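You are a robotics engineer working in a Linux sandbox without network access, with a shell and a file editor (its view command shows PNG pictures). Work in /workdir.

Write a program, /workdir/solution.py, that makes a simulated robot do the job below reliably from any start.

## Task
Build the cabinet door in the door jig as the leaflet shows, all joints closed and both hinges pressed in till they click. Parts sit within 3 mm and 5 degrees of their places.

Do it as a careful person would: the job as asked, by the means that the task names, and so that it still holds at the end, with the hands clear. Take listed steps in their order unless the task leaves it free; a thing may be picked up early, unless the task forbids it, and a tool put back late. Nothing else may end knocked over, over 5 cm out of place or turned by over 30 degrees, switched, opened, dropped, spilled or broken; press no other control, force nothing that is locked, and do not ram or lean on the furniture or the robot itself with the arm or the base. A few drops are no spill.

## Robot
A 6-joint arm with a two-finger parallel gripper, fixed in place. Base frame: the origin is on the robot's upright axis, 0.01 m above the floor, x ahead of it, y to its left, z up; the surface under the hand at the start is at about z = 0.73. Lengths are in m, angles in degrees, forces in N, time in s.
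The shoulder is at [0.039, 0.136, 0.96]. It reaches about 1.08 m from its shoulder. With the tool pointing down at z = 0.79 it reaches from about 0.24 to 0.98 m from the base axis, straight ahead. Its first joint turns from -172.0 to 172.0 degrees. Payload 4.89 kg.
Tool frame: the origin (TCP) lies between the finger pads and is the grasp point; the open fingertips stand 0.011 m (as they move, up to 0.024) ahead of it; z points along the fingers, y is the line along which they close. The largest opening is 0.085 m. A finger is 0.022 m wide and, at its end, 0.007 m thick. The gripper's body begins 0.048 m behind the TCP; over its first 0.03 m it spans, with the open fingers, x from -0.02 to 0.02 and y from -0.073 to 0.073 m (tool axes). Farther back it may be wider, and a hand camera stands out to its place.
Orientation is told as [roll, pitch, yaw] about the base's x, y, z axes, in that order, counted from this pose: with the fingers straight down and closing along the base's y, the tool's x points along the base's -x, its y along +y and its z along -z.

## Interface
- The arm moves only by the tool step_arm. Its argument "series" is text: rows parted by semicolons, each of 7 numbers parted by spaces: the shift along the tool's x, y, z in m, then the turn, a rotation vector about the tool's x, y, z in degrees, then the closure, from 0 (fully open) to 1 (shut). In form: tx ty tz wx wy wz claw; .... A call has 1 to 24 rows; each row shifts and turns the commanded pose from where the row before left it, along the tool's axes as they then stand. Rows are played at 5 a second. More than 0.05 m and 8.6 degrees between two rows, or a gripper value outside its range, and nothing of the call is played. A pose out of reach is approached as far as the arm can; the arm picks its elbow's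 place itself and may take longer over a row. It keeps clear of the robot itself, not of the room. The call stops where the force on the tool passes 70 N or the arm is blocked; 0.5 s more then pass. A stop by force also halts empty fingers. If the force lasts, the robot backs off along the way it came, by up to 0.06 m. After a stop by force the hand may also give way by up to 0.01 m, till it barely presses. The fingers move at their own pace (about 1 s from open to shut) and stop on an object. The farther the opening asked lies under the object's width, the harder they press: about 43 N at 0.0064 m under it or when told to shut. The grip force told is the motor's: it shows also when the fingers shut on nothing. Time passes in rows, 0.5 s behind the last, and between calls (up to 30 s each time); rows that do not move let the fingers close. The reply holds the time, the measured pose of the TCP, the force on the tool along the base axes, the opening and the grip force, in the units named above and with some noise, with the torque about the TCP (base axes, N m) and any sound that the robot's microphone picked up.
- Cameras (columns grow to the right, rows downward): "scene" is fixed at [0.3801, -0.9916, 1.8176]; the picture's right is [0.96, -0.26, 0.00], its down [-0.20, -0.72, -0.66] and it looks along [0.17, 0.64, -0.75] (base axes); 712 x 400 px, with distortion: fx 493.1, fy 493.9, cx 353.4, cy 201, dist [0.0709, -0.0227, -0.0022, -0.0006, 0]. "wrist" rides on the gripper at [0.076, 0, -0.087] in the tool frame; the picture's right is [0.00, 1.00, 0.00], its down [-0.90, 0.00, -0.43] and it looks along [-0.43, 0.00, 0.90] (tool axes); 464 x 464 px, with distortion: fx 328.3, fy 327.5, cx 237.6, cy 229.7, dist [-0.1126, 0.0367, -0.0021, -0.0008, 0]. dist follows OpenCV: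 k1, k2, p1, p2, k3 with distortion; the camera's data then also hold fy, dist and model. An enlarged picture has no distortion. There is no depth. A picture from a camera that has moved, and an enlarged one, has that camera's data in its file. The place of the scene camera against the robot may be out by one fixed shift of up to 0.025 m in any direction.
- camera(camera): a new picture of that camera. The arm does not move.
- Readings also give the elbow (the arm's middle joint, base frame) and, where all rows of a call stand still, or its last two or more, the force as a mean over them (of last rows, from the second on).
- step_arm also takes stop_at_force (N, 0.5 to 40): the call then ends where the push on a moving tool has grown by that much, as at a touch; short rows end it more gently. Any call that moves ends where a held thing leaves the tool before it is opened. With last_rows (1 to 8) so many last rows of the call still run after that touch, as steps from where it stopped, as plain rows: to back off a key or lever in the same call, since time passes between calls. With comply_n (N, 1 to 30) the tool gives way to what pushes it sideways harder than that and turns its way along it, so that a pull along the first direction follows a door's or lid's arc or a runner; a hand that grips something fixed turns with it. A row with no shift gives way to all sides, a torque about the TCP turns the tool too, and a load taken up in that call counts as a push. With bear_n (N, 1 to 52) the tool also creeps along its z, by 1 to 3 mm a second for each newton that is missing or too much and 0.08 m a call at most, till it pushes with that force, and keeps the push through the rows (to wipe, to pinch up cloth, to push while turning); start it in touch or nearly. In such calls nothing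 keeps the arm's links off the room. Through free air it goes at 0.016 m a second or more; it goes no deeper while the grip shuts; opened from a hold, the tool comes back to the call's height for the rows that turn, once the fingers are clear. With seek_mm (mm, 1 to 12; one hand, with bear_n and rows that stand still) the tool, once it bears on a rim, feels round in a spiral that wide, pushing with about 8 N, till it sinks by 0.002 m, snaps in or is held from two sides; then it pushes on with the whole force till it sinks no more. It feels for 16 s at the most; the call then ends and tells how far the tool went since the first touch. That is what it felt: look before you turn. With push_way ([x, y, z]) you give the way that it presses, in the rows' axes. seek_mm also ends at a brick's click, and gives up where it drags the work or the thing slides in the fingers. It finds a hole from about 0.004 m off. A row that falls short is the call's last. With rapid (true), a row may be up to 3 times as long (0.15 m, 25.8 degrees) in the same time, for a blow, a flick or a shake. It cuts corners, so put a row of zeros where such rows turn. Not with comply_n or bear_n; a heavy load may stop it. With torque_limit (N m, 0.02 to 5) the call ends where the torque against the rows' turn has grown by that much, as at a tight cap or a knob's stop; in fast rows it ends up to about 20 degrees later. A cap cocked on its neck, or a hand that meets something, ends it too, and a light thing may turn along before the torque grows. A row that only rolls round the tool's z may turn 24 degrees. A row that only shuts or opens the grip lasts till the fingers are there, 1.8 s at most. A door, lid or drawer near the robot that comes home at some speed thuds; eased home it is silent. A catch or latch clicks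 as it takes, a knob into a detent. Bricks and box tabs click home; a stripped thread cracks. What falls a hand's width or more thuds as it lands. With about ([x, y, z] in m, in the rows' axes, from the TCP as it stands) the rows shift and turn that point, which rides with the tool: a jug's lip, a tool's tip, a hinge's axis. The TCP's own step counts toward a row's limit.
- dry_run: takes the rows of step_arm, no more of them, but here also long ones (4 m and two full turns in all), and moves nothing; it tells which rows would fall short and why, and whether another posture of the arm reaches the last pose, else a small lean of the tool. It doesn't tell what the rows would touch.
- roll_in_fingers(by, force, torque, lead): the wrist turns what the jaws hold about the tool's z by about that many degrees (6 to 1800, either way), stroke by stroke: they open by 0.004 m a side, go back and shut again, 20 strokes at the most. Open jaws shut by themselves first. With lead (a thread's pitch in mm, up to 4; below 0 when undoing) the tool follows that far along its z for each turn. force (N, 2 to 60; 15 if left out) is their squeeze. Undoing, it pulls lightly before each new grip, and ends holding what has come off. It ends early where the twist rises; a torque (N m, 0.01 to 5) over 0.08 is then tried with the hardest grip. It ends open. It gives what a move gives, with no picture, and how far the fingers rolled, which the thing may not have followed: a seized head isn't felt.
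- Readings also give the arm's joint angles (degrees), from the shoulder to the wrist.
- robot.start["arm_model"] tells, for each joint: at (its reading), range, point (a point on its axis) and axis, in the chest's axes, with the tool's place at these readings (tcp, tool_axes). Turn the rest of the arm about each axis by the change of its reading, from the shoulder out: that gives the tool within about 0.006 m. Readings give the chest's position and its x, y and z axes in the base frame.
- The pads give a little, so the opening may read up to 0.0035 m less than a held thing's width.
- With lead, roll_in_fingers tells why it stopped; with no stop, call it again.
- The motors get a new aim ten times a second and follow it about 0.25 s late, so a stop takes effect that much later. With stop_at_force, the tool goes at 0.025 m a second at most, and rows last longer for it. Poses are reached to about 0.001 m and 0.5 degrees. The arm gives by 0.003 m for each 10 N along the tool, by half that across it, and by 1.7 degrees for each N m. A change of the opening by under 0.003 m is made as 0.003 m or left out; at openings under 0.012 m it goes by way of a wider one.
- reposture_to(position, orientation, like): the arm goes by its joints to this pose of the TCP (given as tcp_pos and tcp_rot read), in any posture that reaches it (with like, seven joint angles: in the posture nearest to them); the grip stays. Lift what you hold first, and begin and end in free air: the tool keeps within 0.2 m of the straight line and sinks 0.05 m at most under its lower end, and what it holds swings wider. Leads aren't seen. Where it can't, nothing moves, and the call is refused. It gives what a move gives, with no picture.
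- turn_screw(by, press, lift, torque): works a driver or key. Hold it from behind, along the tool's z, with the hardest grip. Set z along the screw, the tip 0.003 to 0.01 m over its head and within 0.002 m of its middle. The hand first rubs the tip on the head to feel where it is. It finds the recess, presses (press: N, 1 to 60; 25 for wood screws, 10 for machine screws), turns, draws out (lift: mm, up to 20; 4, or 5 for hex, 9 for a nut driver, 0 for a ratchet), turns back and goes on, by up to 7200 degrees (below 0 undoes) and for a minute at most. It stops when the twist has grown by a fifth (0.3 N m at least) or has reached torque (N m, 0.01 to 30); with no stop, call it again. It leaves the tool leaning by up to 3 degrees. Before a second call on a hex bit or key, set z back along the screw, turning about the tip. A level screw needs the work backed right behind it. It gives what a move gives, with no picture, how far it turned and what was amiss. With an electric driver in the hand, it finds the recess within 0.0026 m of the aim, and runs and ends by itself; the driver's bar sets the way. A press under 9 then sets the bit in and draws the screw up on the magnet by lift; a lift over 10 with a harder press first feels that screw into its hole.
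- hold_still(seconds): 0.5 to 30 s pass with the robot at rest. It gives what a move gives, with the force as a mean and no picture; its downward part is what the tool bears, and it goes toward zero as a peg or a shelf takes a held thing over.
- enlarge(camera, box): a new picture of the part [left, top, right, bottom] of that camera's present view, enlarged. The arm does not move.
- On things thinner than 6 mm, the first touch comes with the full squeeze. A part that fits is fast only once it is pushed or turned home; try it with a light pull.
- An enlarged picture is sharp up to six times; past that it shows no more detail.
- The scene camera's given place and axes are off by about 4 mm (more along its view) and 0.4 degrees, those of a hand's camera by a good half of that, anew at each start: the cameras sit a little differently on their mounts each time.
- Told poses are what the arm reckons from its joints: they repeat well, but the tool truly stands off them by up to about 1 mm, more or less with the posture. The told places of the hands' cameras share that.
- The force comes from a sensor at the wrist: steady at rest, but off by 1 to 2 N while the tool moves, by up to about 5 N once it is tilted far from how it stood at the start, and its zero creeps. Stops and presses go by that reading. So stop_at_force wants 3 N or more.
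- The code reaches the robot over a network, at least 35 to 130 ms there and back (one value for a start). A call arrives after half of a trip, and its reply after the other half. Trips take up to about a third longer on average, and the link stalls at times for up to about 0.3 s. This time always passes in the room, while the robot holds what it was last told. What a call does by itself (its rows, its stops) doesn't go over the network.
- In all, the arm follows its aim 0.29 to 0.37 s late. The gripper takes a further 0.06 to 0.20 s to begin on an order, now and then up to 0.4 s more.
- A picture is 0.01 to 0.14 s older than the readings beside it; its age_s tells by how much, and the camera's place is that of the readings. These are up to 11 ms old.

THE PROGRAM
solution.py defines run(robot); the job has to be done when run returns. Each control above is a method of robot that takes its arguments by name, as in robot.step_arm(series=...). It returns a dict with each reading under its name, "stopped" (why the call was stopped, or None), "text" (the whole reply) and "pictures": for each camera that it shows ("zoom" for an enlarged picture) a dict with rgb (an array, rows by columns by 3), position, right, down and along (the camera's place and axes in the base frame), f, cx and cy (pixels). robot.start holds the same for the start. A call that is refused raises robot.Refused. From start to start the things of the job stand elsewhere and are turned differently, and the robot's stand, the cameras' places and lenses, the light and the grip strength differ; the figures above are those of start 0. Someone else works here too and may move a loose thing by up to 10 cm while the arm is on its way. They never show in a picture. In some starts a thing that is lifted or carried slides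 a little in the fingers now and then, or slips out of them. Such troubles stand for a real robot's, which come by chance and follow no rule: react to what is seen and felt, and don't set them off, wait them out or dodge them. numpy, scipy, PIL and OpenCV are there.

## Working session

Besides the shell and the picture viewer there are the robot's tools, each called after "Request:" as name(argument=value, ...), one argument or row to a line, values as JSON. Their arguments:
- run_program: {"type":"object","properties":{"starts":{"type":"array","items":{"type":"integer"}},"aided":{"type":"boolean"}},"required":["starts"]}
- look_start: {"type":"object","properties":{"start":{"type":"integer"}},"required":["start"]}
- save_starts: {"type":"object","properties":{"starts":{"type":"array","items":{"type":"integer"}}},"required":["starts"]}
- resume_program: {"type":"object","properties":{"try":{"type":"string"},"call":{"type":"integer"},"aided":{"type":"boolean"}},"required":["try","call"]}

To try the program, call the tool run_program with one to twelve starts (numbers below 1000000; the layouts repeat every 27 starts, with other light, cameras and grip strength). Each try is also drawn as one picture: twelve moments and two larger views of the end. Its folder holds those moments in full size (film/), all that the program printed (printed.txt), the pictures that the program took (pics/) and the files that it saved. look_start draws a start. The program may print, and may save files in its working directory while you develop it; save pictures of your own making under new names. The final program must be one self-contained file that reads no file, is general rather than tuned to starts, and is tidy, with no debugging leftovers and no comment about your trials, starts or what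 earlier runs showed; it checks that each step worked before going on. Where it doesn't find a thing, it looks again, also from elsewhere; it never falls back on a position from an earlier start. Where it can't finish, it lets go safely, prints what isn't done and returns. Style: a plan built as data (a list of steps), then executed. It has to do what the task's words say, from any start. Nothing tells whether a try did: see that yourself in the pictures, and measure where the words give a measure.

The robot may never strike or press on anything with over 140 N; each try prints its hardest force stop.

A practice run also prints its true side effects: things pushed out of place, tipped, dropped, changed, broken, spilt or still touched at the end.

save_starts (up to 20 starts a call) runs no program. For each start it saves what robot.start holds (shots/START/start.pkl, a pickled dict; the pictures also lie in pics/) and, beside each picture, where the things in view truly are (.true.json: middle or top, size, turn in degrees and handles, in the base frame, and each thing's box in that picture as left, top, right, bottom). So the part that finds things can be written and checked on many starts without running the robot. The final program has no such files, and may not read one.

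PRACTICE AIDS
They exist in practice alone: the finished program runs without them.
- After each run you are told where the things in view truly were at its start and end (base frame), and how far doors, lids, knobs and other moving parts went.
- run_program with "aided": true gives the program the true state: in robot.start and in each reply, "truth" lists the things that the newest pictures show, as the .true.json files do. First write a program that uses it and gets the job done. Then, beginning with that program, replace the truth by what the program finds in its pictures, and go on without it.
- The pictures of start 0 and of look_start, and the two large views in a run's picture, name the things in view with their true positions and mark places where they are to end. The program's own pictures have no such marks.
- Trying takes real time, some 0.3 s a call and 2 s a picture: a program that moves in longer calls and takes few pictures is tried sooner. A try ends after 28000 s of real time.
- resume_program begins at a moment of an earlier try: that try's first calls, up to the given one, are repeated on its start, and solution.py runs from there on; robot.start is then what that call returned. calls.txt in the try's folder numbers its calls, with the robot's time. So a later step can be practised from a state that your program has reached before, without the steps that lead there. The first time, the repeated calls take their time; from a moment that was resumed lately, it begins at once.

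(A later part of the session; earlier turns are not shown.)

```bash
cd /workdir && cat src/f_find.py src/g_room.py src/h_bench.py
```

```text
class Evidence:
    """Edges and colours of several views, gathered in level layers over a patch of the bench."""

    CELL, LAYER, DIRECTIONS = 2.5 * MM, 6 * MM, 12

    def __init__(self, eye, views, low, high, level, depth=13):
        self.low, self.level, self.taken = np.asarray(low, float), level, []
        self.size = np.ceil((np.asarray(high) - low) / self.CELL).astype(int)
        self.layers = np.array([self._layer(eye, views, level + i * self.LAYER) for i in range(depth)])

    def _layer(self, eye, views, height):
        total = np.zeros((self.size[1], self.size[0], 7), np.float32)
        for view in views:
            T = inv(eye.camera(view)) @ shift(*self.low, height)
            lens = np.array([[view.f, 0, view.centre[0]], [0, view.f, view.centre[1]], [0, 0, 1]])
            mapping = lens @ (T[:3, [0, 1, 3]] * [self.CELL, self.CELL, 1])
            tones, colours, clear = (cv2.warpPerspective(image, mapping, tuple(self.size), flags=cv2.INTER_LINEAR | cv2.WARP_INVERSE_MAP)
                                     for image in (view.tones, view.colours, view.clear.astype(np.float32)))
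            dx, dy = cv2.Sobel(tones, -1, 1, 0, scale=0.25), cv2.Sobel(tones, -1, 0, 1, scale=0.25)
            ones = np.ones((1, 3), np.float32)
            cosine, sine = cv2.transform(dx * dx - dy * dy, ones), cv2.transform(2 * dx * dy, ones)
            strength = cv2.magnitude(cosine, sine) + 0.09 ** 2
            clear = cv2.erode(clear, None)
            total += cv2.merge([cosine / strength, sine / strength, colours, np.ones_like(clear)]) * clear[..., None]
        cosine, sine, *colours, _ = cv2.split(total / (total[..., 6:] + 0.3))
        angles = 2 * np.pi * np.arange(self.DIRECTIONS, dtype=np.float32) / self.DIRECTIONS
        edges = [cosine * np.cos(a) + sine * np.sin(a) for a in angles]
        edges = [(edge + cv2.dilate(edge, None)) / 2 for edge in edges]
        return (np.clip(edges + colours, 0, 1) * 255).astype(np.uint8)

    def erase(self, thing):
        """Take out the edges and the colour that a found thing accounts for; others may still lie under it."""
        self.taken.append((thing.shape.solids, thing.pose))
        mask = np.zeros(self.layers.shape[2:], np.uint8)
        for solid in thing.shape.solids:
            cells = (apply(thing.pose, solid.corners)[:, :2] - self.low) / self.CELL
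            cv2.fillConvexPoly(mask, cv2.convexHull(cells.round().astype(np.int32)), 1)
        covered = cv2.dilate(mask, None) > 0
        if thing.shape is not JIG:
            self.layers[:, :self.DIRECTIONS, covered] = 55
        self.layers[:, self.DIRECTIONS + thing.shape.colour, covered] = 100

    def _pattern(self, shape, posture):
        """Edge points (as many lengthwise as crosswise), their directions and skin points, as seen from above."""
        eye = apply(inv(posture), 10 * Z)
        top = len(self.layers) - 0.5

        def in_sight(points, wanted):
            return np.flatnonzero(wanted & (apply(posture, points)[:, 2] < top * self.LAYER) & ~shape.hides(eye, points))

        up = posture[2, :3]
        facing = shape.normals @ up > 0.05
        flat = np.abs(shape.tangents @ up) < 0.6
        plain = in_sight(shape.points, ((facing[0] != facing[1]) | (facing[0] & shape.sharp)) & flat)
        kinds = [plain[shape.lengthwise[plain] == kind] for kind in (True, False)]
        edges = np.concatenate([evenly(kind if len(kind) else plain, 32) for kind in kinds])
        skin = evenly(in_sight(shape.skin, shape.skin_normals @ up > 0.5), 24)
        tangents = shape.tangents[edges] @ posture[:3, :3].T
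        return apply(posture, shape.points[edges]), heading(tangents.T) + 90, apply(posture, shape.skin[skin])

    def _mean(self, points, channel, cells):
        """For each cell, the mean evidence at these points about it."""
        _, channels, rows, columns = self.layers.shape
        x, y, layer = (points / [self.CELL, self.CELL, self.LAYER]).round().astype(int).T
        offsets = ((layer * channels + channel) * rows + y) * columns + x
        return self.layers.ravel().take(offsets[:, None] + cells, mode="clip").mean(0) / 255

    def guesses(self, shape, count, postures=None, yaws=(0, 360)):
        """The likeliest poses of the shape, well apart from each other."""
        columns, colour = self.size[0], self.DIRECTIONS + shape.colour
        found = []
        for posture in postures or lying_poses(shape):
            edges, normals, skin = self._pattern(shape, posture)
            anchor = skin[np.linalg.norm(skin - skin.mean(0), axis=1).argmin()]
            coloured = (self.layers[round(anchor[2] / self.LAYER), colour] > 100).astype(np.uint8)
            cells = np.flatnonzero(cv2.dilate(coloured, None, iterations=12))
            cells = cells[(cells // columns + cells % columns) % 2 == 0]
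            for yaw in np.arange(*yaws, min(7, np.degrees(2 * self.CELL / shape.radius))):
                T = turn(Z, yaw) @ shift(-anchor[0], -anchor[1])
                turned_edges, turned_skin = apply(T, edges), apply(T, skin)
                direction = ((normals + yaw) / 180 * self.DIRECTIONS).round().astype(int) % self.DIRECTIONS
                likely = cells[self._mean(turned_skin[::3], colour, cells) > 0.2]
                likely = likely[np.argsort(-self._mean(turned_edges[::4], direction[::4], likely))[:300]]
                scores = np.sqrt(self._mean(turned_edges[:32], direction[:32], likely) * self._mean(turned_skin, colour, likely)
                                 * self._mean(turned_edges[32:], direction[32:], likely))
                for i in np.argsort(-scores)[:6]:
                    place = self.low + np.array([likely[i] % columns, likely[i] // columns]) * self.CELL
                    found.append((scores[i], shift(*place, self.level) @ T @ posture))
        kept, taken = [], boxes(*self.taken) if self.taken else None
        for _, T in sorted(found, key=lambda item: -item[0])[:2500]:
            rivals = [other for other in kept if np.linalg.norm(apply(T, shape.middle) - apply(other, shape.middle)) < 0.03]
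            reached = shape is LEAFLET or np.linalg.norm(T[:2, 3]) < 1.15
            if reached and len(rivals) < 4 and all(mismatch(shape, T, other) > 10 * MM for other in rivals):
                if taken is None or box_gap(boxes((shape.solids[:3], T)), taken) > -overlap_allowed(shape) - 4 * MM:
                    kept.append(T)
            if len(kept) == count:
                break
        return kept


def overlap_allowed(shape):
    """How deep the boxes of a thing may seem to lie in those of others."""
    return (14 if shape in (HINGE, LEAFLET, SLAT, SLAT_BLOCK) else 4) * MM


def mismatch(shape, A, B):
    """How far the shape's corners lie apart between two poses, twins counting as the same."""
    return min(np.linalg.norm(apply(A @ twin, shape.corners) - apply(B, shape.corners), axis=1).max()
               for twin in shape.twins)


# ---------------------------------------------------------------- keeping clear

Boxes = namedtuple("Boxes", "middles axes halves")


def boxes(*placed):
    """The boxes round the solids of each (solids, pose)."""
    rows = [(apply(T, solid.middle), T[:3, :3], solid.half) for solids, T in placed for solid in solids]
    return Boxes(*map(np.array, zip(*rows)))


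def carried(group, T):
    return Boxes(apply(T, group.middles), T[:3, :3] @ group.axes, group.halves)


def boxes_of(thing, place=None):
    return boxes((thing.shape.solids, thing.pose if place is None else place))


@functools.lru_cache(maxsize=None)
def hand_boxes(gap_mm):
    return boxes((hand_solids(gap_mm), np.eye(4)))


def ball_gaps(middles, radii, group):
    """The distance from each ball to each box."""
    local = np.einsum("abi,bij->abj", middles[:, None] - group.middles, group.axes)
    return np.linalg.norm(np.maximum(np.abs(local) - group.halves, 0), axis=2) - radii[:, None]


def box_gap(first, second, enough=0.05):
    """The least distance between two groups of boxes, up to enough; below zero where they overlap."""
    i, j = np.nonzero(ball_gaps(first.middles, np.linalg.norm(first.halves, axis=1), second) < enough)
    if not len(i):
        return enough
    A, B = first.axes[i].transpose(0, 2, 1), second.axes[j].transpose(0, 2, 1)
    axes = unit(np.concatenate([A, B, np.cross(A[:, :, None], B[:, None]).reshape(-1, 9, 3) + 1e-9], axis=1))
    gaps = np.abs(axes @ (first.middles[i] - second.middles[j])[..., None])
    gaps -= np.abs(axes @ first.axes[i]) @ first.halves[i, :, None] + np.abs(axes @ second.axes[j]) @ second.halves[j, :, None]
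    return min(enough, gaps.max(1).min())


class Room:
    """Tells how far the robot, with what it holds, keeps from the bench and the things on it."""

    def __init__(self, kinematics, level, things):
        self.kinematics = kinematics
        self.things = boxes(*[(thing.shape.solids, thing.pose) for thing in things]) if things else None
        top = Boxes(np.array([[1.3, 0, level - 0.5]]), np.eye(3)[None], np.array([[1, 2, 0.5]]))
        self.all = Boxes(*map(np.concatenate, zip(top, self.things))) if things else top

    def clearance(self, tool, gap, load=None):
        """Below zero where the pose is out of reach or touches. The load is boxes in the tool frame."""
        q = self.kinematics.angles(tool)
        if q is None:
            return -1.0
        middles, radii = self.kinematics.balls(q)
        hand = carried(hand_boxes(round(gap / MM)), tool)
        gaps = [ball_gaps(middles, radii, self.all).min() - 5 * MM, box_gap(hand, self.all),
                ball_gaps(middles[:10], radii[:10], hand).min()]
        if load is not None:
            load = carried(load, tool)
            gaps += [box_gap(load, self.all), ball_gaps(middles, radii, load).min()]
        return min(gaps)

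    def passes(self, poses, gap, load, margin):
        return all(self.clearance(T, gap, load) >= margin for T in poses)

    def swing(self, A, B):
        """Poses from A to B with all joints turning evenly, or None."""
        start, end = self.kinematics.angles(A, slack=5), self.kinematics.angles(B)
        if start is None or end is None:
            return None
        fine = [self.kinematics.tool(q) for q in np.linspace(start, end, int(np.abs(end - start).max()) + 2)[1:-1]]
        poses = [A]
        for T, following in zip(fine, fine[1:] + [B]):
            distance, angle = apart(poses[-1], following)
            if distance > 0.042 or angle > 7:
                poses.append(T)
        return poses[1:] + [B]

    def route(self, start, goal, gap, load):
        """Poses of a free way from start to goal, or None."""
        margin = np.clip(min(self.clearance(T, gap, load) for T in (start, goal)) - 2 * MM, 1 * MM, 0.025)

        def raised(T):
            inward = -unit(T[:3, 3] * [1, 1, 0])
            ways = [[T] + line(T, moved(T, up * Z + back * inward), 0.04)
                    for up, back in ((0.07, 0), (0.15, 0), (0.05, 0.1), (0.15, 0.12), (0.25, 0), (0.25, 0.08),
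                                     (0.33, 0.05), (0.3, 0.2), (0.1, 0.22))]
            least = min(margin, self.clearance(T, gap, load))
            return [[T]] + [way for way in ways if self.passes(way[1:], gap, load, max(least, -0.01))]

        def stops(A, B):
            yield []
            dice = np.random.default_rng(0)
            ends = self.kinematics.angles(A, slack=5), self.kinematics.angles(B)
            for _ in range(8 if all(q is not None for q in ends) else 0):
                yield [self.kinematics.tool(np.mean(ends, 0) + dice.normal([0, -20, 10, 0, 0, 0], [20, 12, 15, 25, 10, 40]))]

        pairs = sorted(itertools.product(raised(start), raised(goal)), key=lambda pair: len(pair[0]) + len(pair[1]))
        searches = [(out, home, stops(out[-1], home[-1])) for out, home in pairs]
        for _ in range(9):
            for out, home, choices in searches:
                corners = [out[-1], *next(choices, []), home[-1]]
                legs = [self.swing(a, b) for a, b in zip(corners, corners[1:])]
                if all(leg and self.passes(leg[::3] + leg[1::3] + leg[2::3], gap, load, margin) for leg in legs):
                    way = out + [T for leg in legs for T in leg] + home[-2::-1]
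                    halves = [between(a, b, share) for a, b in zip(way, way[1:]) for share in (0.33, 0.67)]
                    if self.passes(halves[2:], gap, load, margin / 2):
                        return way[1:]
        return None


# ---------------------------------------------------------------- the bench

COARSE = (8, 7, 6, 5, 4, 3, 2.5, 2, 1.5)
FINE = (3, 2.5, 2, 1.5, 1, 0.8, 0.6, 0.5)
STANDING = spread((10, 10, 0.4), (0.1, 0.1, 6))
FURNITURE = JIG, RAIL_BLOCK, SLAT_BLOCK, SLAT_ROW
BENCH_AREA = (0.33, -0.9), (1.25, 0.72)
SWEEP = ([(0.62, y, 0, 8) for y in (0.34, 0.08, -0.18, -0.44)] + [(0.83, y, 0, -6) for y in (-0.44, -0.18, 0.08, 0.34)]
         + [(0.7, y, 75, -4) for y in (0.38, 0.16, -0.06, -0.3)] + [(0.72, y, -85, -4) for y in (-0.5, -0.26, -0.02, 0.22)]
         + [(0.72, y, -160, -4) for y in (0.1, -0.14)])


def believable(shape):
    """The likeness from which a thing counts as seen."""
    return {HINGE: 0.42, JIG: 0.3, LEAFLET: 0.15, SLAT_BLOCK: 0.15, SLAT: 0.42}.get(shape, 0.5)


def gazing(point, distance, yaw, pitch):
    """The tool pose that has the point amid the part of the picture that the fingers leave free."""
    camera = tool_down(yaw, pitch) @ CAMERA
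    ray = unit(camera[:3, 2] - 0.2 * camera[:3, 1])
    return pose(camera[:3, :3], point - distance * ray) @ inv(CAMERA)


class Bench:
    """What stands where, and the looking and travelling that keep this knowledge fresh."""

    def __init__(self, robot):
        self.robot, self.arm, self.eye = robot, Arm(robot), Eye()
        self.things, self.level = [], 0.8
        self.tint = self.jig = self.area = None
        self.stands = itertools.count()

    def all(self, *shapes):
        return [thing for thing in self.things if thing.shape in shapes]

    def loose(self, *shapes):
        return [thing for thing in self.all(*shapes) if thing.seat is None]

    @property
    def held(self):
        return next((thing for thing in self.things if thing.held), None)

    def room(self, without=(), extra=()):
        things = [thing for thing in self.things if not thing.held and thing not in without]
        return Room(self.arm.kinematics, self.level, things + list(extra))

    def travel(self, goal):
        load = boxes_of(self.held) if self.held else None
        way = self.room().route(self.arm.aim, goal, self.arm.gap, load)
        if way is None:
            raise Setback("there is no free way for the arm")
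        if load is not None:
            before = ([self.arm.aim] + way)[-2]
            way = [between(self.arm.aim, way[0], 0.35), *way[:-1], between(before, goal, 0.65), goal]
        if not self.arm.play(way, rest=2):
            raise Setback(f"the arm was stopped on its way ({self.arm.reading['stopped']})")

    # ---- pictures

    def snap(self, *subjects, whole=True):
        """Views from where the arm stands: the whole picture, and one enlarged on each set of points."""
        frames = [[0, 0, 464, 464]] if whole else []
        lens = self.robot.start["pictures"]["wrist"]
        for points in subjects:
            local = apply(inv(self.arm.at @ CAMERA @ self.eye.mount), points)
            flat = np.clip(local[:, :2] / np.maximum(local[:, 2:], 0.02), -0.8, 0.8)
            square = (flat ** 2).sum(1, keepdims=True)
            pixels = lens["f"] * flat * (1 + lens["dist"][0] * square + lens["dist"][1] * square ** 2) + (lens["cx"], lens["cy"])
            half = np.clip(np.ptp(pixels, axis=0).max() / 2 + 14, 40, 232)
            middle = np.clip((pixels.min(0) + pixels.max(0)) / 2, half, 464 - half)
            if half < 190 or not frames:
                frames.append([int(v) for v in (*(middle - half), *(middle + half))])
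        stand = next(self.stands)
        views = [View(self.robot.enlarge(camera="wrist", box=frame)["pictures"]["zoom"], self.arm.gap, stand) for frame in frames]
        for view in views if self.tint is not None else ():
            view.develop(self.tint)
        return views

    def sweep(self, turned=0):
        """Views of the whole bench from high above."""
        self.arm.opening = OPEN
        views = []
        for x, y, yaw, pitch in SWEEP:
            tool = gazing((x, y, 0.74), 0.43, yaw + turned, pitch)
            if self.room().clearance(tool, OPEN) > 0.01:
                self.travel(tool)
                views += self.snap()
        return views

    def stands_for(self, thing, count, distance, sides=()):
        """Tool poses that show the thing from well apart, if possible also from the given sides."""
        room, options = self.room(), []
        marks = apply(thing.pose, evenly(thing.shape.skin, 30))
        others = [(inv(other.pose), other) for other in self.things
                  if other is not thing and np.linalg.norm(other.middle - thing.middle) < other.shape.radius + distance]
        for yaw, pitch in itertools.product(range(-150, 151, 30), (22, 5, -15)):
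            for reach in (distance, distance + 0.08, distance + 0.16):
                tool = gazing(thing.middle, reach, yaw, pitch)
                eye = (tool @ CAMERA)[:3, 3]
                ray = unit(thing.middle - eye)
                if room.clearance(tool, OPEN) > 0.02:
                    hidden = np.zeros(len(marks), bool)
                    for back, other in others:
                        hidden |= other.shape.hides(apply(back, eye), apply(back, marks))
                    options.append((tool, ray, 2 * hidden.mean() + 2 * (reach - distance), self.arm.kinematics.angles(tool)))
                    break
        chosen, rays, q = [], [], self.arm.angles
        for side in [*sides, *[np.zeros(3)] * count][:min(count, len(options))]:
            def cost(option):
                parted = min([np.linalg.norm(option[1] - ray) for ray in rays], default=0)
                return option[2] + 2 * option[1] @ side - 2 * min(parted, 0.75) + np.abs(option[3] - q).max() / 250
            tool, ray, _, q = options.pop(min(range(len(options)), key=lambda i: cost(options[i])))
            chosen.append(tool)
            rays.append(ray)
        return chosen

    def look_at(self, thing, count=2, distance=0.25, sides=(), enlarged=True):
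        stands, views = self.stands_for(thing, count, distance, sides), []
        while stands:
            turns = [np.abs(self.arm.kinematics.angles(tool) - self.arm.angles).max() for tool in stands]
            self.travel(stands.pop(int(np.argmin(turns))))
            if self.arm.gap < OPEN - 2 * MM:
                self.arm.set_opening(OPEN)
            views += self.snap(*[apply(thing.pose, thing.shape.corners)] * enlarged)
        return views

    # ---- finding

    def showing(self, thing, views, scene, most=8):
        """Those views that show most of the thing."""
        def shown(view):
            share = self.eye.unhidden(view, thing, marks, scene).mean()
            return (share > 0.15) * share / np.linalg.norm(self.eye.camera(view)[:3, 3] - thing.middle)

        marks = evenly(thing.shape.skin, 40)
        shares = [shown(view) for view in views]
        return [views[i] for i in np.argsort(shares)[::-1][:most] if shares[i] > 0]

    def fitted(self, shape, place, views, reaches=COARSE, instead=None, leeway=spread(10, 6)):
        """A thing fitted from this pose and its likeness, which is nil where it would lie inside another."""
        thing, scene = Thing(shape, place), [other for other in self.things if other is not instead]
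        views, wanted = self.showing(thing, views, scene), min(3, len(views))
        self.eye.fit([thing], views, scene, reaches, {thing: STANDING if shape in FURNITURE else leeway})
        sunk = -box_gap(boxes_of(thing), self.room(without=[instead, *self.all(LEAFLET)]).all)
        return thing, self.eye.likeness(thing, views, scene) * (sunk < overlap_allowed(shape)) * min(1, len(views) / wanted)

    def likeliest(self, evidence, views, shapes, count=10, **search):
        """The thing of these shapes that the views bear out best, or None."""
        tried = [self.fitted(shape, T, views) for shape in shapes for T in evidence.guesses(shape, count, **search)]
        thing, likeness = max(tried, key=lambda pair: pair[1], default=(None, 0))
        return thing if thing and likeness > believable(thing.shape) else None

    def evidence(self, views, low=BENCH_AREA[0], high=BENCH_AREA[1]):
        evidence = Evidence(self.eye, views, low, high, self.level)
        for thing in self.things:
            if thing.seat is None or thing.shape is PLAIN_STILE:
                evidence.erase(thing)
        return evidence

    def find_level(self, views):
        """The bench's height and, roughly, the camera's seat, from the hinge stile that lies flat on the bench."""
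        postures = [shift(z=lift) @ resting_poses(HINGE_STILE)[0] for lift in np.arange(0, 0.07, Evidence.LAYER)]
        tried = []
        for place in Evidence(self.eye, views, *BENCH_AREA, 0.705, 17).guesses(HINGE_STILE, 4, postures):
            for end_for_end in (0, 180):
                eye, stile = Eye(), Thing(HINGE_STILE, place @ turn(Y, end_for_end))
                eye.fit([stile], views, [], (12, 12, 10) + COARSE, {stile: spread(10, (0.3, 6, 0.3))}, learn_mount=True)
                tried.append((eye.likeness(stile, views, []), eye, stile))
        likeness, eye, stile = max(tried, key=lambda item: item[0], default=(0, None, None))
        if likeness < believable(HINGE_STILE):
            raise Setback("the bench was not found")
        self.eye, self.level = eye, stile.middle[2] - 9.5 * MM

    def find_missing(self, views):
        """Add what the views show of the things not found yet. Returns the shapes still missing."""
        def missing():
            return [shape for shape, count in KIT.items() if len(self.all(shape)) < count]

        evidence = self.evidence(views)
        searches = [([shape], {"count": 16 if shape is SLAT_ROW else 5, "postures": resting_poses(shape)[:1]})
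                    for shape in (HINGE_STILE, PLAIN_STILE, JIG, RAIL_BLOCK, SLAT_ROW)]
        searches += [([LEAFLET], {"count": 4, "yaws": (-135, -45)})]
        searches += [([END_RAIL, CENTER_RAIL], {})] * 3 + [([HINGE], {"count": 20})] * 2
        for shapes, search in searches:
            wanted = [shape for shape in shapes if (SLAT_BLOCK if shape is SLAT_ROW else shape) in missing()]
            thing = self.likeliest(evidence, views, wanted, **search)
            if thing and thing.shape is SLAT_ROW:
                self.things += [Thing(SLAT_BLOCK, thing.pose)] + [Thing(SLAT, thing.pose @ slot) for slot in RACK_SLOTS]
            elif thing:
                self.things.append(thing)
                evidence.erase(thing)
        return missing()

    def orient_jig(self, views):
        """Turn the jig's frame so that its label, which marks the hinge side, lies toward -Y."""
        strip = np.array([(x, y, 0) for x in range(-62, 63, 4) for y in (-40, -28)]) * MM

        def whiteness(T):
            shares = [np.zeros(5)]
            for view in views:
                pixels = view.project(apply(inv(self.eye.camera(view)) @ T, strip))
                shares.append(sample(view.colours, pixels[None])[0, view.shows(pixels), GREY])
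            return np.concatenate(shares).mean()

        self.jig.pose = max((self.jig.pose, self.jig.pose @ turn(Z, 180)), key=whiteness)

    def calibrate(self, views):
        """Learn the camera's seat and the bench's height from the large things, seen from all round."""
        large = self.all(JIG, PLAIN_STILE, HINGE_STILE, RAIL_BLOCK, END_RAIL, CENTER_RAIL)
        self.eye.fit(large, views, self.things, FINE, learn_mount=True)
        feet = [2 * thing.middle[2] - np.sort(apply(thing.pose, thing.shape.corners)[:, 2])[-4:].mean()
                for thing in self.all(PLAIN_STILE, HINGE_STILE, RAIL_BLOCK)]
        self.level = float(np.median(feet))
        self.jig.pose = shift(*self.jig.pose[:2, 3], self.level + 12 * MM) @ turn(Z, heading(self.jig.pose[:3, 0]))
        self.eye.fit([self.jig], views, self.things, FINE, {self.jig: spread((2, 2, 0.05), (0.01, 0.01, 1))})
        slats = self.all(SLAT)
        self.eye.fit(slats, views, self.things, COARSE[3:], {slat: spread((4, 1, 1), 0.3) for slat in slats})

    def identify(self, views):
        self.tint = np.median(np.vstack([view.rgb[view.clear][::7] for view in views]), axis=0)
        for view in views:
            view.develop(self.tint)
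        self.find_level(views)
        return self.find_missing(views)

    def survey(self):
        """Find the jig and every part."""
        self.things, self.level = [], 0.8
        views = self.sweep()
        if self.identify(views):
            views += self.sweep(turned=35)
            missing = [shape.name for shape in self.find_missing(views) if shape not in (LEAFLET, RAIL_BLOCK)]
            if missing:
                raise Setback("not found: " + ", ".join(missing))
        self.jig, = self.all(JIG)
        along = self.jig.pose[:3, 0]
        ends = [apply(self.jig.pose, block((end * 70, end * 220), (-110, 45), (0, 30)).corners) for end in (1, -1)]
        for tool in sorted(self.stands_for(self.jig, 3, 0.34, (along, -along)), key=lambda T: -self.arm.kinematics.angles(T)[5]):
            self.travel(tool)
            views += self.snap(*ends)
        self.orient_jig(views)
        self.calibrate(views)
        corners = np.vstack([apply(thing.pose, thing.shape.corners) for thing in self.things])
        self.area = ConvexHull(corners[corners[:, 2] < self.level + 0.02, :2]).equations
```

```bash
cd /workdir && cat src/i_grips.py src/j_hands.py src/k_build.py dev_tools.py dev_common.py dev_x.py dev_survey.py t/lib.py t/f3.py
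```

```text
# ---------------------------------------------------------------- grips

Grip = namedtuple("Grip", "tool width inward cost")


def pinches(middle, size, closing, inward, offsets, tilts, depths):
    """Grips on a bar (mm), each with the tool's pose in the part's frame.

    The fingers close along one of the bar's axes and come in along another, tilted about the first.
    Offsets along the third axis, tilts and depths come as {value: cost}.
    """
    width, lengthwise = np.abs(closing) @ size * MM, np.abs(np.cross(closing, inward))
    grips = []
    for offset, tilt, depth, side in itertools.product(offsets, tilts, depths, (1, -1)):
        sine, cosine = np.sin(np.radians(tilt)), np.cos(np.radians(tilt))
        along = cosine * inward + sine * lengthwise
        tip = middle + offset * lengthwise + (depth - 11 * abs(sine) - np.abs(inward) @ size / 2) * inward
        axes = np.c_[np.cross(side * closing, along), side * closing, along]
        tool = pose(axes, tip * MM - finger_reach(width) * along)
        grips.append(Grip(tool, width, inward, offsets[offset] + tilts[tilt] + depths[depth]))
    return grips


def either_way(costs):
    return {sign * value: cost for value, cost in costs.items() for sign in (1, -1)}


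@functools.lru_cache(maxsize=None)
def grips_for(shape):
    """All grips on the shape, the best first."""
    origin, grips = np.zeros(3), []
    for way in (1, -1):
        if shape in (PLAIN_STILE, HINGE_STILE):
            size, tilts = (390, 19, 50), either_way({0: 0, 20: 1})
            grips += pinches(origin, size, Y, way * Z, either_way({0: 0, 25: 1, 50: 2}), tilts, {22: 0, 14: 1})
            grips += pinches(origin, size, Z, way * Y, either_way({0: 0, 30: 0.2, 50: 2}), tilts, {12: 0})
        elif shape in (END_RAIL, CENTER_RAIL):
            size = (np.ptp(shape.corners[:, 0]) / MM, 19, 144)
            offsets, tilts = either_way({0: 0, 20: 0.2, 40: 0.8, 58: 2}), either_way({45: 0, 30: 0.1, 15: 0.2, 0: 0.2, 60: 1})
            grips += pinches(origin, size, X, way * Y, offsets, tilts, {16.5: 0, 12: 2, 7: 4})
            grips += pinches(origin, size, Y, way * X, offsets, tilts, {28: 0, 16: 1.5})
        elif shape is SLAT:
            size = (139, 6, 39.5)
            grips += pinches(origin, size, Y, way * Z, {0: 0}, {0: 0}, {13: 0})
            grips += pinches(origin, size, Z, way * Y, either_way({0: 0, 25: 1}), {0: 0}, {4.5: 0})
        else:
            arm, size = np.array([0, -37, 8.5]), (17.5, 51, 13.9)
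            tilts = {45: 0, 30: 0.5, 60: 0.5, 15: 1, 0: 1.5, -15: 2, -30: 2.5, -45: 3}
            grips += pinches(arm, size, X, way * Z, {10: 0, 0: 0.5, -10: 1.5}, tilts, {16: 0, 12: 1})
    if shape is HINGE:
        grips += pinches(arm, size, X, Y, {0: 0}, either_way({0: 1, 20: 0.5, 40: 0}), {32: 0})
    return sorted(grips, key=lambda grip: grip.cost)


# ---------------------------------------------------------------- taking and putting

Hold = namedtuple("Hold", "grip twin opening start goal cost")


class Worker(Bench):
    """Takes loose parts up, keeps an eye on them in the hand and lets go of them."""

    def refresh(self, thing):
        """Look at a loose part from close by."""
        sides = (thing.pose[:3, 0], -thing.pose[:3, 0]) if thing.shape is END_RAIL else ()
        views = self.look_at(thing, 2, max(0.2, 1.6 * thing.shape.radius), sides)
        places = [thing.pose, thing.pose @ turn(Z, 180)] if thing.shape is END_RAIL else [thing.pose]
        tried = [self.fitted(thing.shape, place, views, COARSE[3:] + FINE[3:], instead=thing) for place in places]
        found, likeness = max(tried, key=lambda pair: pair[1])
        if likeness < believable(thing.shape):
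            raise Setback(f"the {thing.shape.name} is not where it was")
        thing.pose = found.pose

    def way_in(self, room, place, grip):
        """(cost, opening, pose to start from) for taking a part at this place, or None."""
        tool = place @ grip.tool
        if room.clearance(tool, grip.width) < 1.2 * MM:
            return None
        for cost, spare in enumerate((18, 12, 8, 5)):
            opening = grip.width + spare * MM
            for back in (-tool[:3, 2], -place[:3, :3] @ grip.inward, Z):
                path = [moved(tool, back * distance) for distance in (0, 0.015, 0.035, 0.06)]
                if room.passes(path, opening + 2 * MM, None, 1.2 * MM):
                    return cost, opening, path[-1]
        return None

    def best_hold(self, thing, place, room, goals):
        """The best way to take the thing at this place, or None. goals(grip, twin) gives (cost, goal) or None."""
        best = None
        for grip, twin in itertools.product(grips_for(thing.shape), thing.shape.twins):
            if best and best.cost <= grip.cost:
                break
            entry = (place @ twin @ grip.tool)[2, 2] < -0.3 and self.way_in(room, place @ twin, grip)
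            ending = entry and goals(grip, twin)
            if ending:
                cost = grip.cost + entry[0] + ending[0] + self.strain(place @ twin @ grip.tool)
                if not best or cost < best.cost:
                    best = Hold(grip, twin, *entry[1:], ending[1], cost)
        return best

    def strain(self, tool):
        """Grows from 0 as the arm nears the limits of its joints."""
        kinematics = self.arm.kinematics
        q = kinematics.angles(tool)
        return 3 * ramp(np.minimum(q - kinematics.low, kinematics.high - q), 15, 0).sum()

    def take(self, thing, hold):
        arm, grip = self.arm, hold.grip
        thing.pose = thing.pose @ hold.twin
        arm.opening = hold.opening
        self.travel(hold.start)
        found, likeness = self.fitted(thing.shape, thing.pose, self.snap(), FINE, instead=thing, leeway=spread(0.7, 0.5))
        if likeness < 0.7 * believable(thing.shape) or mismatch(thing.shape, found.pose, thing.pose) > 4 * MM:
            raise Setback(f"the {thing.shape.name} has been moved")
        thing.pose = found.pose
        tool = thing.pose @ grip.tool
        arm.go(between(arm.aim, tool, 0.5))
        if not arm.go(tool, 4 * MM, rest=1, stop_at_force=10):
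            arm.go(hold.start)
            raise Setback(f"the fingers met something beside the {thing.shape.name}")
        arm.set_opening(0)
        if not -4.5 * MM < arm.gap - grip.width < 2 * MM:
            arm.set_opening(max(hold.opening, arm.gap + 4 * MM))
            arm.go(hold.start)
            raise Setback(f"the fingers missed the {thing.shape.name}")
        thing.pose, thing.held, self.grip = inv(arm.at) @ thing.pose, True, grip
        room, load = self.room(), boxes_of(thing)
        path = [moved(arm.aim, height * MM * Z) for height in (3, 8, 16, 30, 50, 70)]
        arm.play([T for T in path if room.clearance(T, arm.gap, load) > -0.02])
        self.check_hold()

    def check_hold(self):
        thing = self.held
        if self.arm.gap < min(self.grip.width - 4.5 * MM, 2 * MM):
            thing.pose, thing.held = self.arm.at @ thing.pose, False
            raise Setback(f"the {thing.shape.name} slipped out of the fingers")

    def let_go(self, spare=10 * MM, back=0.05):
        thing, arm = self.held, self.arm
        thing.pose, thing.held = arm.at @ thing.pose, False
        arm.set_opening(min(OPEN, self.grip.width + spare))
        arm.play([arm.aim @ shift(z=-back * share) for share in (0.1, 0.25, 0.5, 1)], rest=2)


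# ---------------------------------------------------------------- building

Seat = namedtuple("Seat", "name shape pose way stroke short joints")


class Builder(Worker):
    """Puts the parts into their seats."""

    def seated(self, name):
        return next(thing for thing in self.things if thing.seat and thing.seat.name == name)

    def aim_for(self, seat):
        """Where the seat is now, by the parts that receive it."""
        frames = [self.seated(name).pose @ inv(self.seated(name).seat.pose) for name in seat.joints]
        if len(frames) == 1:
            return frames[0] @ seat.pose
        drawn = np.array(list(seat.joints.values())) * MM
        errors = np.array([apply(inv(self.jig.pose) @ T, point) for T, point in zip(frames, drawn)]) - drawn
        slant = np.polyfit(drawn[:, 0], errors[:, 1], 1)[0]
        errors[:, 1] -= slant * (drawn[:, 0] - seat.pose[0, 3])
        return self.jig.pose @ shift(*(errors.min(0) + errors.max(0)) / 2) @ seat.pose @ turn(Z, np.degrees(slant))

    def into(self, seat, room):
        """The goals function of best_hold for a seat."""
        place, way = self.jig.pose @ seat.pose, self.jig.pose[:3, :3] @ seat.way
        joints = apply(self.jig.pose, np.array(list(seat.joints.values())) * MM)

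        def goal(grip, _):
            hover, last = (moved(place, -way * out * MM) @ grip.tool for out in (seat.stroke + 8, seat.short))
            path = [last, hover, last @ shift(z=-0.025), last @ shift(z=-0.05), moved(hover, -way * 0.03)]
            if not room.passes(path, grip.width + 5 * MM, None, 1 * MM):
                return None
            sight = unit(apply(inv(hover @ CAMERA), joints.mean(0)))
            return self.strain(last) + self.strain(hover) + 4 * ramp(sight[1], 0.3, 0.5) + 4 * ramp(-sight[1], 0.45, 0.6), place

        return goal

    def line_up(self, seat, above=5):
        """Bring the held part just before its seat, seeing it together with the parts that receive it."""
        thing, arm = self.held, self.arm
        way = self.jig.pose[:3, :3] @ seat.way
        receivers = [self.seated(name) for name in seat.joints]
        drawn = np.array(list(seat.joints.values())) * MM
        closing = np.abs(self.grip.tool[:3, 1])
        leeway = {receiver: spread(1.5, 0.4) for receiver in receivers}
        leeway[thing] = spread(5 - 3.5 * closing, 0.7 + 4 * closing)

        def hover(height):
            return moved(self.aim_for(seat), -way * (seat.stroke + height) * MM) @ inv(thing.pose)

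        self.travel(hover(25))
        for reaches in (COARSE + FINE[4:], FINE):
            self.check_hold()
            views = self.snap(*[apply(self.jig.pose, point + block(50, 24, 40).corners) for point in drawn])
            self.eye.fit([thing, *receivers], views, self.things, reaches, leeway)
            tips = apply(thing.pose @ inv(seat.pose), drawn + seat.way * seat.stroke * MM)
            arm.settle(hover(above), tips)
        return way


def seats():
    yield Seat("plain stile", PLAIN_STILE, shift(z=0.025), -Z, 28, 0, {"jig": (0, 0, 28)})
    for name, shape, x, half in (("center rail", CENTER_RAIL, 0, 0), ("left rail", END_RAIL, -170, 0), ("right rail", END_RAIL, 170, 180)):
        yield Seat(name, shape, shift(x * MM, 0, 0.122) @ turn(Z, half), -Z, 22, 0, {"plain stile": (x, 0, 50)})
    for bay, side in (("left", -1), ("right", 1)):
        for i in range(4):
            foot = 41 + 39.5 * i
            joints = {f"{bay} rail": (side * 150, 0, 194), "center rail": (side * 15, 0, 194)}
            yield Seat(f"{bay} slat {i + 1}", SLAT, shift(side * 0.0825, 0, (foot + 19.75) * MM), -Z, 216 - foot, max(0, 87 - foot), joints)
    tenons = {"left rail": (-170, 0, 216), "center rail": (0, 0, 216), "right rail": (170, 0, 216)}
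    yield Seat("hinge stile", HINGE_STILE, shift(z=0.219), -Z, 22, 17, tenons)
    for name, x in zip(("left hinge", "right hinge"), CUPS):
        yield Seat(name, HINGE, shift(x * MM, -0.0095, 0.2215), Y, 11.3, 0, {"hinge stile": (x, -9.5, 221.5)})


SEATS = {seat.name: seat for seat in seats()}
# ---- development only
import pickle, time, traceback
from PIL import Image, ImageDraw
_T0=time.time(); _LOG=open('log.txt','w',buffering=1); _TRUTH={}; _VIEWS=[]; _N=[0]; _NOW=[]
def log(*a): print(f'[{_N[0]} {time.time()-_T0:.0f}s]',*a,file=_LOG)
def fmt(T):
    e=Rotation.from_matrix(T[:3,:3]).as_rotvec(degrees=True); return f'{np.round(T[:3,3]*1e3,1).tolist()} {np.round(e,2).tolist()}'
class Spy:
    def __init__(s,r): s._r=r; s.start=r.start; s.Refused=r.Refused
    def __getattr__(s,n):
        f=getattr(s._r,n)
        def g(**k):
            _N[0]+=1; r=f(**k)
            for t in r.get('truth') or []: _TRUTH[(t['name'],tuple(np.round(t['centre'],2)))]=t
            extra=[l for l in r['text'].split('\n') if not l.startswith(('time','tcp_','ft_','wrist_t','finger_gap','grip_f','joint','elbow','chest','mean','force')) and 'times; it has' not in l]
            if extra: log('   !',' | '.join(e[:150] for e in extra),r.get('ft_force'),r.get('finger_gap'))
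            if r.get('truth'): _NOW[:]=r['truth']
            return r
        return g
def draw(eye,v,things,k=2):
    im=Image.fromarray(v.rgb).resize((464*k,464*k),Image.BICUBIC); dr=ImageDraw.Draw(im)
    for t in things:
        c,_=eye.visible_edges(v,t,things)
        for u in (v.project(apply(eye.relative(v,t),t.shape.points[c]))+.5)*k: dr.rectangle([u[0]-1,u[1]-1,u[0],u[1]],fill=(255,0,0) if t.held else (0,255,255))
    return im
def versus(b):
    for t in b.things:
        n={'slat':'door slat','leaflet':'door leaflet'}.get(t.shape.name,t.shape.name)
        c=[x for x in _TRUTH.values() if x['name']==n]
        if c:
            x=min(c,key=lambda x:np.linalg.norm(t.middle-x['centre'])); log('  vs',n,((t.middle-x['centre'])*1e3).round(1),x['tilt'])
_snap=Bench.snap
def snap(s,*a,**k):
    vs=_snap(s,*a,**k)
    for i,v in enumerate(vs): v.call=_N[0]-len(vs)+1+i; _VIEWS.append(dict(call=v.call,rgb=v.rgb,f=v.f,centre=v.centre,told=v.told,stand=v.stand,gap=s.arm.gap))
    return vs
Bench.snap=snap
def state(b): return dict(things=[(t.shape.name,t.pose,t.held,t.seat and t.seat.name) for t in b.things],grip=getattr(b,'grip',None) and tuple(b.grip),level=b.level,tint=b.tint,area=b.area,mount=b.eye.mount,aim=b.arm.aim,opening=b.arm.opening,lens={k:v for k,v in b.robot.start['pictures']['wrist'].items() if k!='rgb'},model=b.robot.start['arm_model'])

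SHAPES={s.name:s for s in (JIG,PLAIN_STILE,HINGE_STILE,END_RAIL,CENTER_RAIL,SLAT,HINGE,RAIL_BLOCK,SLAT_BLOCK,LEAFLET)}
def restore(b,st):
    b.things=[]
    for n,p,h,s in st['things']:
        t=Thing(SHAPES[n],p); t.held=h; t.seat=SEATS.get(s); b.things.append(t)
    b.level,b.tint,b.area,b.eye.mount=st['level'],st['tint'],st['area'],st['mount']; b.jig,=b.all(JIG)
    b.jig.seat=Seat('jig',JIG,np.eye(4),Z,0,0,{}); b.arm.aim=st['aim']; b.arm.opening=st['opening']
    b.grip=st.get('grip') and Grip(*st['grip'])
def keep_views(): pickle.dump(_VIEWS,open('views.pkl','wb'))
def check(b,tag=''): pickle.dump(state(b),open(f'ck{_N[0]}.pkl','wb')); log('checkpoint',_N[0],tag)
def resumed(robot,path):
    st=pickle.load(open('/workdir/runs/'+path,'rb')); st=st.get('state',st)
    spy=Spy(robot); spy.start=dict(robot.start,arm_model=st['model'],pictures={'wrist':st['lens']})
    b=Builder(spy); restore(b,st); return b
_fit=Eye.fit
def fit(s,things,views,scene,reaches,leeway=None,learn_mount=False):
    before=[t.pose for t in things]; _fit(s,things,views,scene,reaches,leeway,learn_mount)
    if any(t.held or t.seat for t in things) and not learn_mount and len(views)<8:
        for t,p in zip(things,before): log('   fit',t.shape.name,fmt(inv(p)@t.pose),'%.2f'%s.likeness(t,views,scene))
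        for v in views: draw(s,v,list({*scene,*things})).save(f'v{v.call:03d}.jpg',quality=88)
Eye.fit=fit
def door(b,t): return fmt(inv(b.jig.pose)@t.place(b.arm.at))
def dforce(b): return (b.arm.force@b.jig.pose[:3,:3]).round(1).tolist()
def truth(b,*names):
    for t in _NOW:
        p=apply(inv(b.jig.pose),t['centre'])*1e3
        if (not names or t['name'] in names) and abs(p[1])<60 and abs(p[0])<220: log('   true',t['name'],p.round(1).tolist(),t['yaw'],t['tilt'])
def fetch(b,name,k=None):
    seat=SEATS[name]; opts=[]
    for t in b.loose(seat.shape):
        room=b.room(without=[t]); h=b.best_hold(t,t.pose,room,b.into(seat,room))
        if h: opts.append((h.cost,t))
    log(name,[round(o[0],2) for o in opts]); t=min(opts,key=lambda o:o[0])[1]
    b.refresh(t); room=b.room(without=[t]); h=b.best_hold(t,t.pose,room,b.into(seat,room))
    log('hold',fmt(h.grip.tool),h.opening,h.cost); b.take(t,h); log('taken',b.arm.gap,b.arm.reading['grip_force'])
    return seat,t
def creep(b,t,way,total,step,limit):
    f0=b.arm.force
    for i in range(int(total/step)):
        b.arm.play([moved(b.arm.aim,way*step*MM)],rest=2); log('  ',door(b,t),dforce(b))
        if np.linalg.norm(b.arm.force-f0)>limit: break
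def probe(b,t,tag):
    P=t.pose; cl=np.abs(b.grip.tool[:3,1]); vs=b.snap(apply(b.arm.at,block((-10,45),24,(0,20)).corners))
    W=t.place(b.arm.at); b.eye.fit([t],vs,b.things,COARSE+FINE[4:],{t:spread(5-3.5*cl,.7+4*cl)})
    log(tag,'prior',fmt(W),'true',[(x['centre'],x['foot_top_z'],x['tilt']) for x in _NOW if x['name']==t.shape.name],b.arm.gap); t.pose=P
def run(robot):
    b=resumed(robot,'011_start0/survey.pkl'); _N[0]=60; b.arm.aim=b.arm.at; b.arm.opening=0
    try:
        t,=b.all(PLAIN_STILE); room=b.room(without=[t]); h=b.best_hold(t,t.pose,room,b.into(SEATS['plain stile'],room)); b.grip=h.grip
        t.pose=inv(b.arm.at)@t.pose@h.twin; t.held=True; log(fmt(t.pose),b.arm.force)
        probe(b,t,'on bench')
        for d in (.003,.01,.05,.05):
            b.arm.go(moved(b.arm.aim,d*Z),rest=2); probe(b,t,'lifted')
        b.arm.reading=b.robot.hold_still(seconds=20); probe(b,t,'later')
    except Exception: log(traceback.format_exc()); print('ERR')
def run(robot):
    b=Bench(Spy(robot))
    try: b.survey(); versus(b); log(fmt(b.eye.mount),b.level,fmt(b.jig.pose))
    except Exception: log(traceback.format_exc()); print('ERR')
    pickle.dump(dict(views=_VIEWS,start=robot.start,truth=_TRUTH,state=state(b)),open('survey.pkl','wb'))
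    try: print(open('/workdir/NOTES.md').read(10))
    except Exception as e: print(e)
import pickle,glob,sys,time,os
os.chdir('/workdir')
exec(compile(''.join(open(f).read() for f in sorted(glob.glob('src/*.py'))),'solution.py','exec'))
exec(open('dev_tools.py').read().replace("open('log.txt','w',buffering=1)","sys.stdout"))
np.set_printoptions(precision=3,suppress=True,linewidth=170)
class R: pass
def mkview(v,tint=None):
    if 'pic' in v: w=View(v['pic'],v['gap'],id(v))
    else:
        T=v['told']; w=View(dict(rgb=v['rgb'],f=v['f'],cx=v['centre'][0]+.5,cy=v['centre'][1]+.5,right=T[:3,0],down=T[:3,1],along=T[:3,2],position=T[:3,3]),v['gap'],v['stand']); w.call=v['call']
    if tint is not None: w.develop(tint)
    return w
def load(path):
    d=pickle.load(open(path,'rb')); r=R(); r.start=d['start']
    V=[mkview(v) for v in d['views']]
    b=Bench(r); b.tint=np.median(np.vstack([v.rgb[v.clear][::7] for v in V[4:8]]),0)
    for v in V: v.develop(b.tint)
    _TRUTH.clear()
    _TRUTH.update(d['truth'] if 'truth' in d else {(t['name'],tuple(t['centre'])):t for v in d['views'] for t in v['truth']})
    _TRUTH.update({(t['name'],tuple(t['centre'])):t for t in d['start'].get('truth',[])})
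    return b,V,d
def err(t):
    n={'slat':'door slat','leaflet':'door leaflet','row of slats':'slat block'}.get(t.shape.name,t.shape.name); c=[x for x in _TRUTH.values() if x['name']==n]
    return min([np.linalg.norm(t.middle-x['centre']) for x in c],default=0)*1e3
def sheet(ims,cols,out='t/a.png'):
    w,h=ims[0].size; S=Image.new('RGB',(w*cols,h*((len(ims)+cols-1)//cols)))
    for i,m in enumerate(ims): S.paste(m,(i%cols*w,i//cols*h))
    S.save(out)
import json
def picview(run,n,gap,tint,stand=0):
    j=json.load(open(f'runs/{run}/pics/{n:03d}_zoom.json')); j['rgb']=np.array(Image.open(f'runs/{run}/pics/{n:03d}_zoom.png').convert('RGB'))
    v=View(j,gap,stand); v.develop(tint); v.call=n; return v
def offline(path):
    st=pickle.load(open('runs/'+path,'rb')); st=st.get('state',st); r=R()
    r.start=dict(pickle.load(open('shots/0/start.pkl','rb')),arm_model=st['model']); b=Builder(r); restore(b,st); return b
Eye.fit=_fit
exec(open('/workdir/t/lib.py').read())
names=[a for a in sys.argv[1:] if not a.isdigit() and '/' not in a]
_f=Bench.fitted
def fitted(s,shape,place,views,**k):
    t,l=_f(s,shape,place,views,**k)
    if shape.name in names:
        sunk=-box_gap(boxes_of(t), s.room(without=s.all(LEAFLET)).all)
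        print('  ',shape.name,'guess err %.1f fit err %.1f like %.2f raw %.2f sunk %.1f'%(err(Thing(shape,place)),err(t),l,s.eye.likeness(t,views,s.things),sunk*1e3),fmt(t.pose))
    return t,l
Bench.fitted=fitted
for a in sys.argv[1:]:
    if a in names: continue
    b,V,d=load(f'runs/010_start{a}/survey.pkl' if a.isdigit() else a); t0=time.time()
    m=b.identify(V[:18])
    if b.all(JIG): b.jig,=b.all(JIG); b.orient_jig(V); b.calibrate(V)
    print(a,'%.0fs'%(time.time()-t0),'level %.4f'%b.level,[x.name for x in m],fmt(b.eye.mount),b.jig and fmt(b.jig.pose))
    print('   ',', '.join(f'{t.shape.name[:6]} {b.eye.likeness(t,b.showing(t,V,[o for o in b.things if o is not t]),b.things):.2f}/{err(t):.1f}' for t in b.things if t.shape is not SLAT),'slats',np.array([err(t) for t in b.all(SLAT)]).round(1),flush=True)
    pickle.dump(state(b),open(f't/state{a if a.isdigit() else "x"}.pkl','wb'))
```

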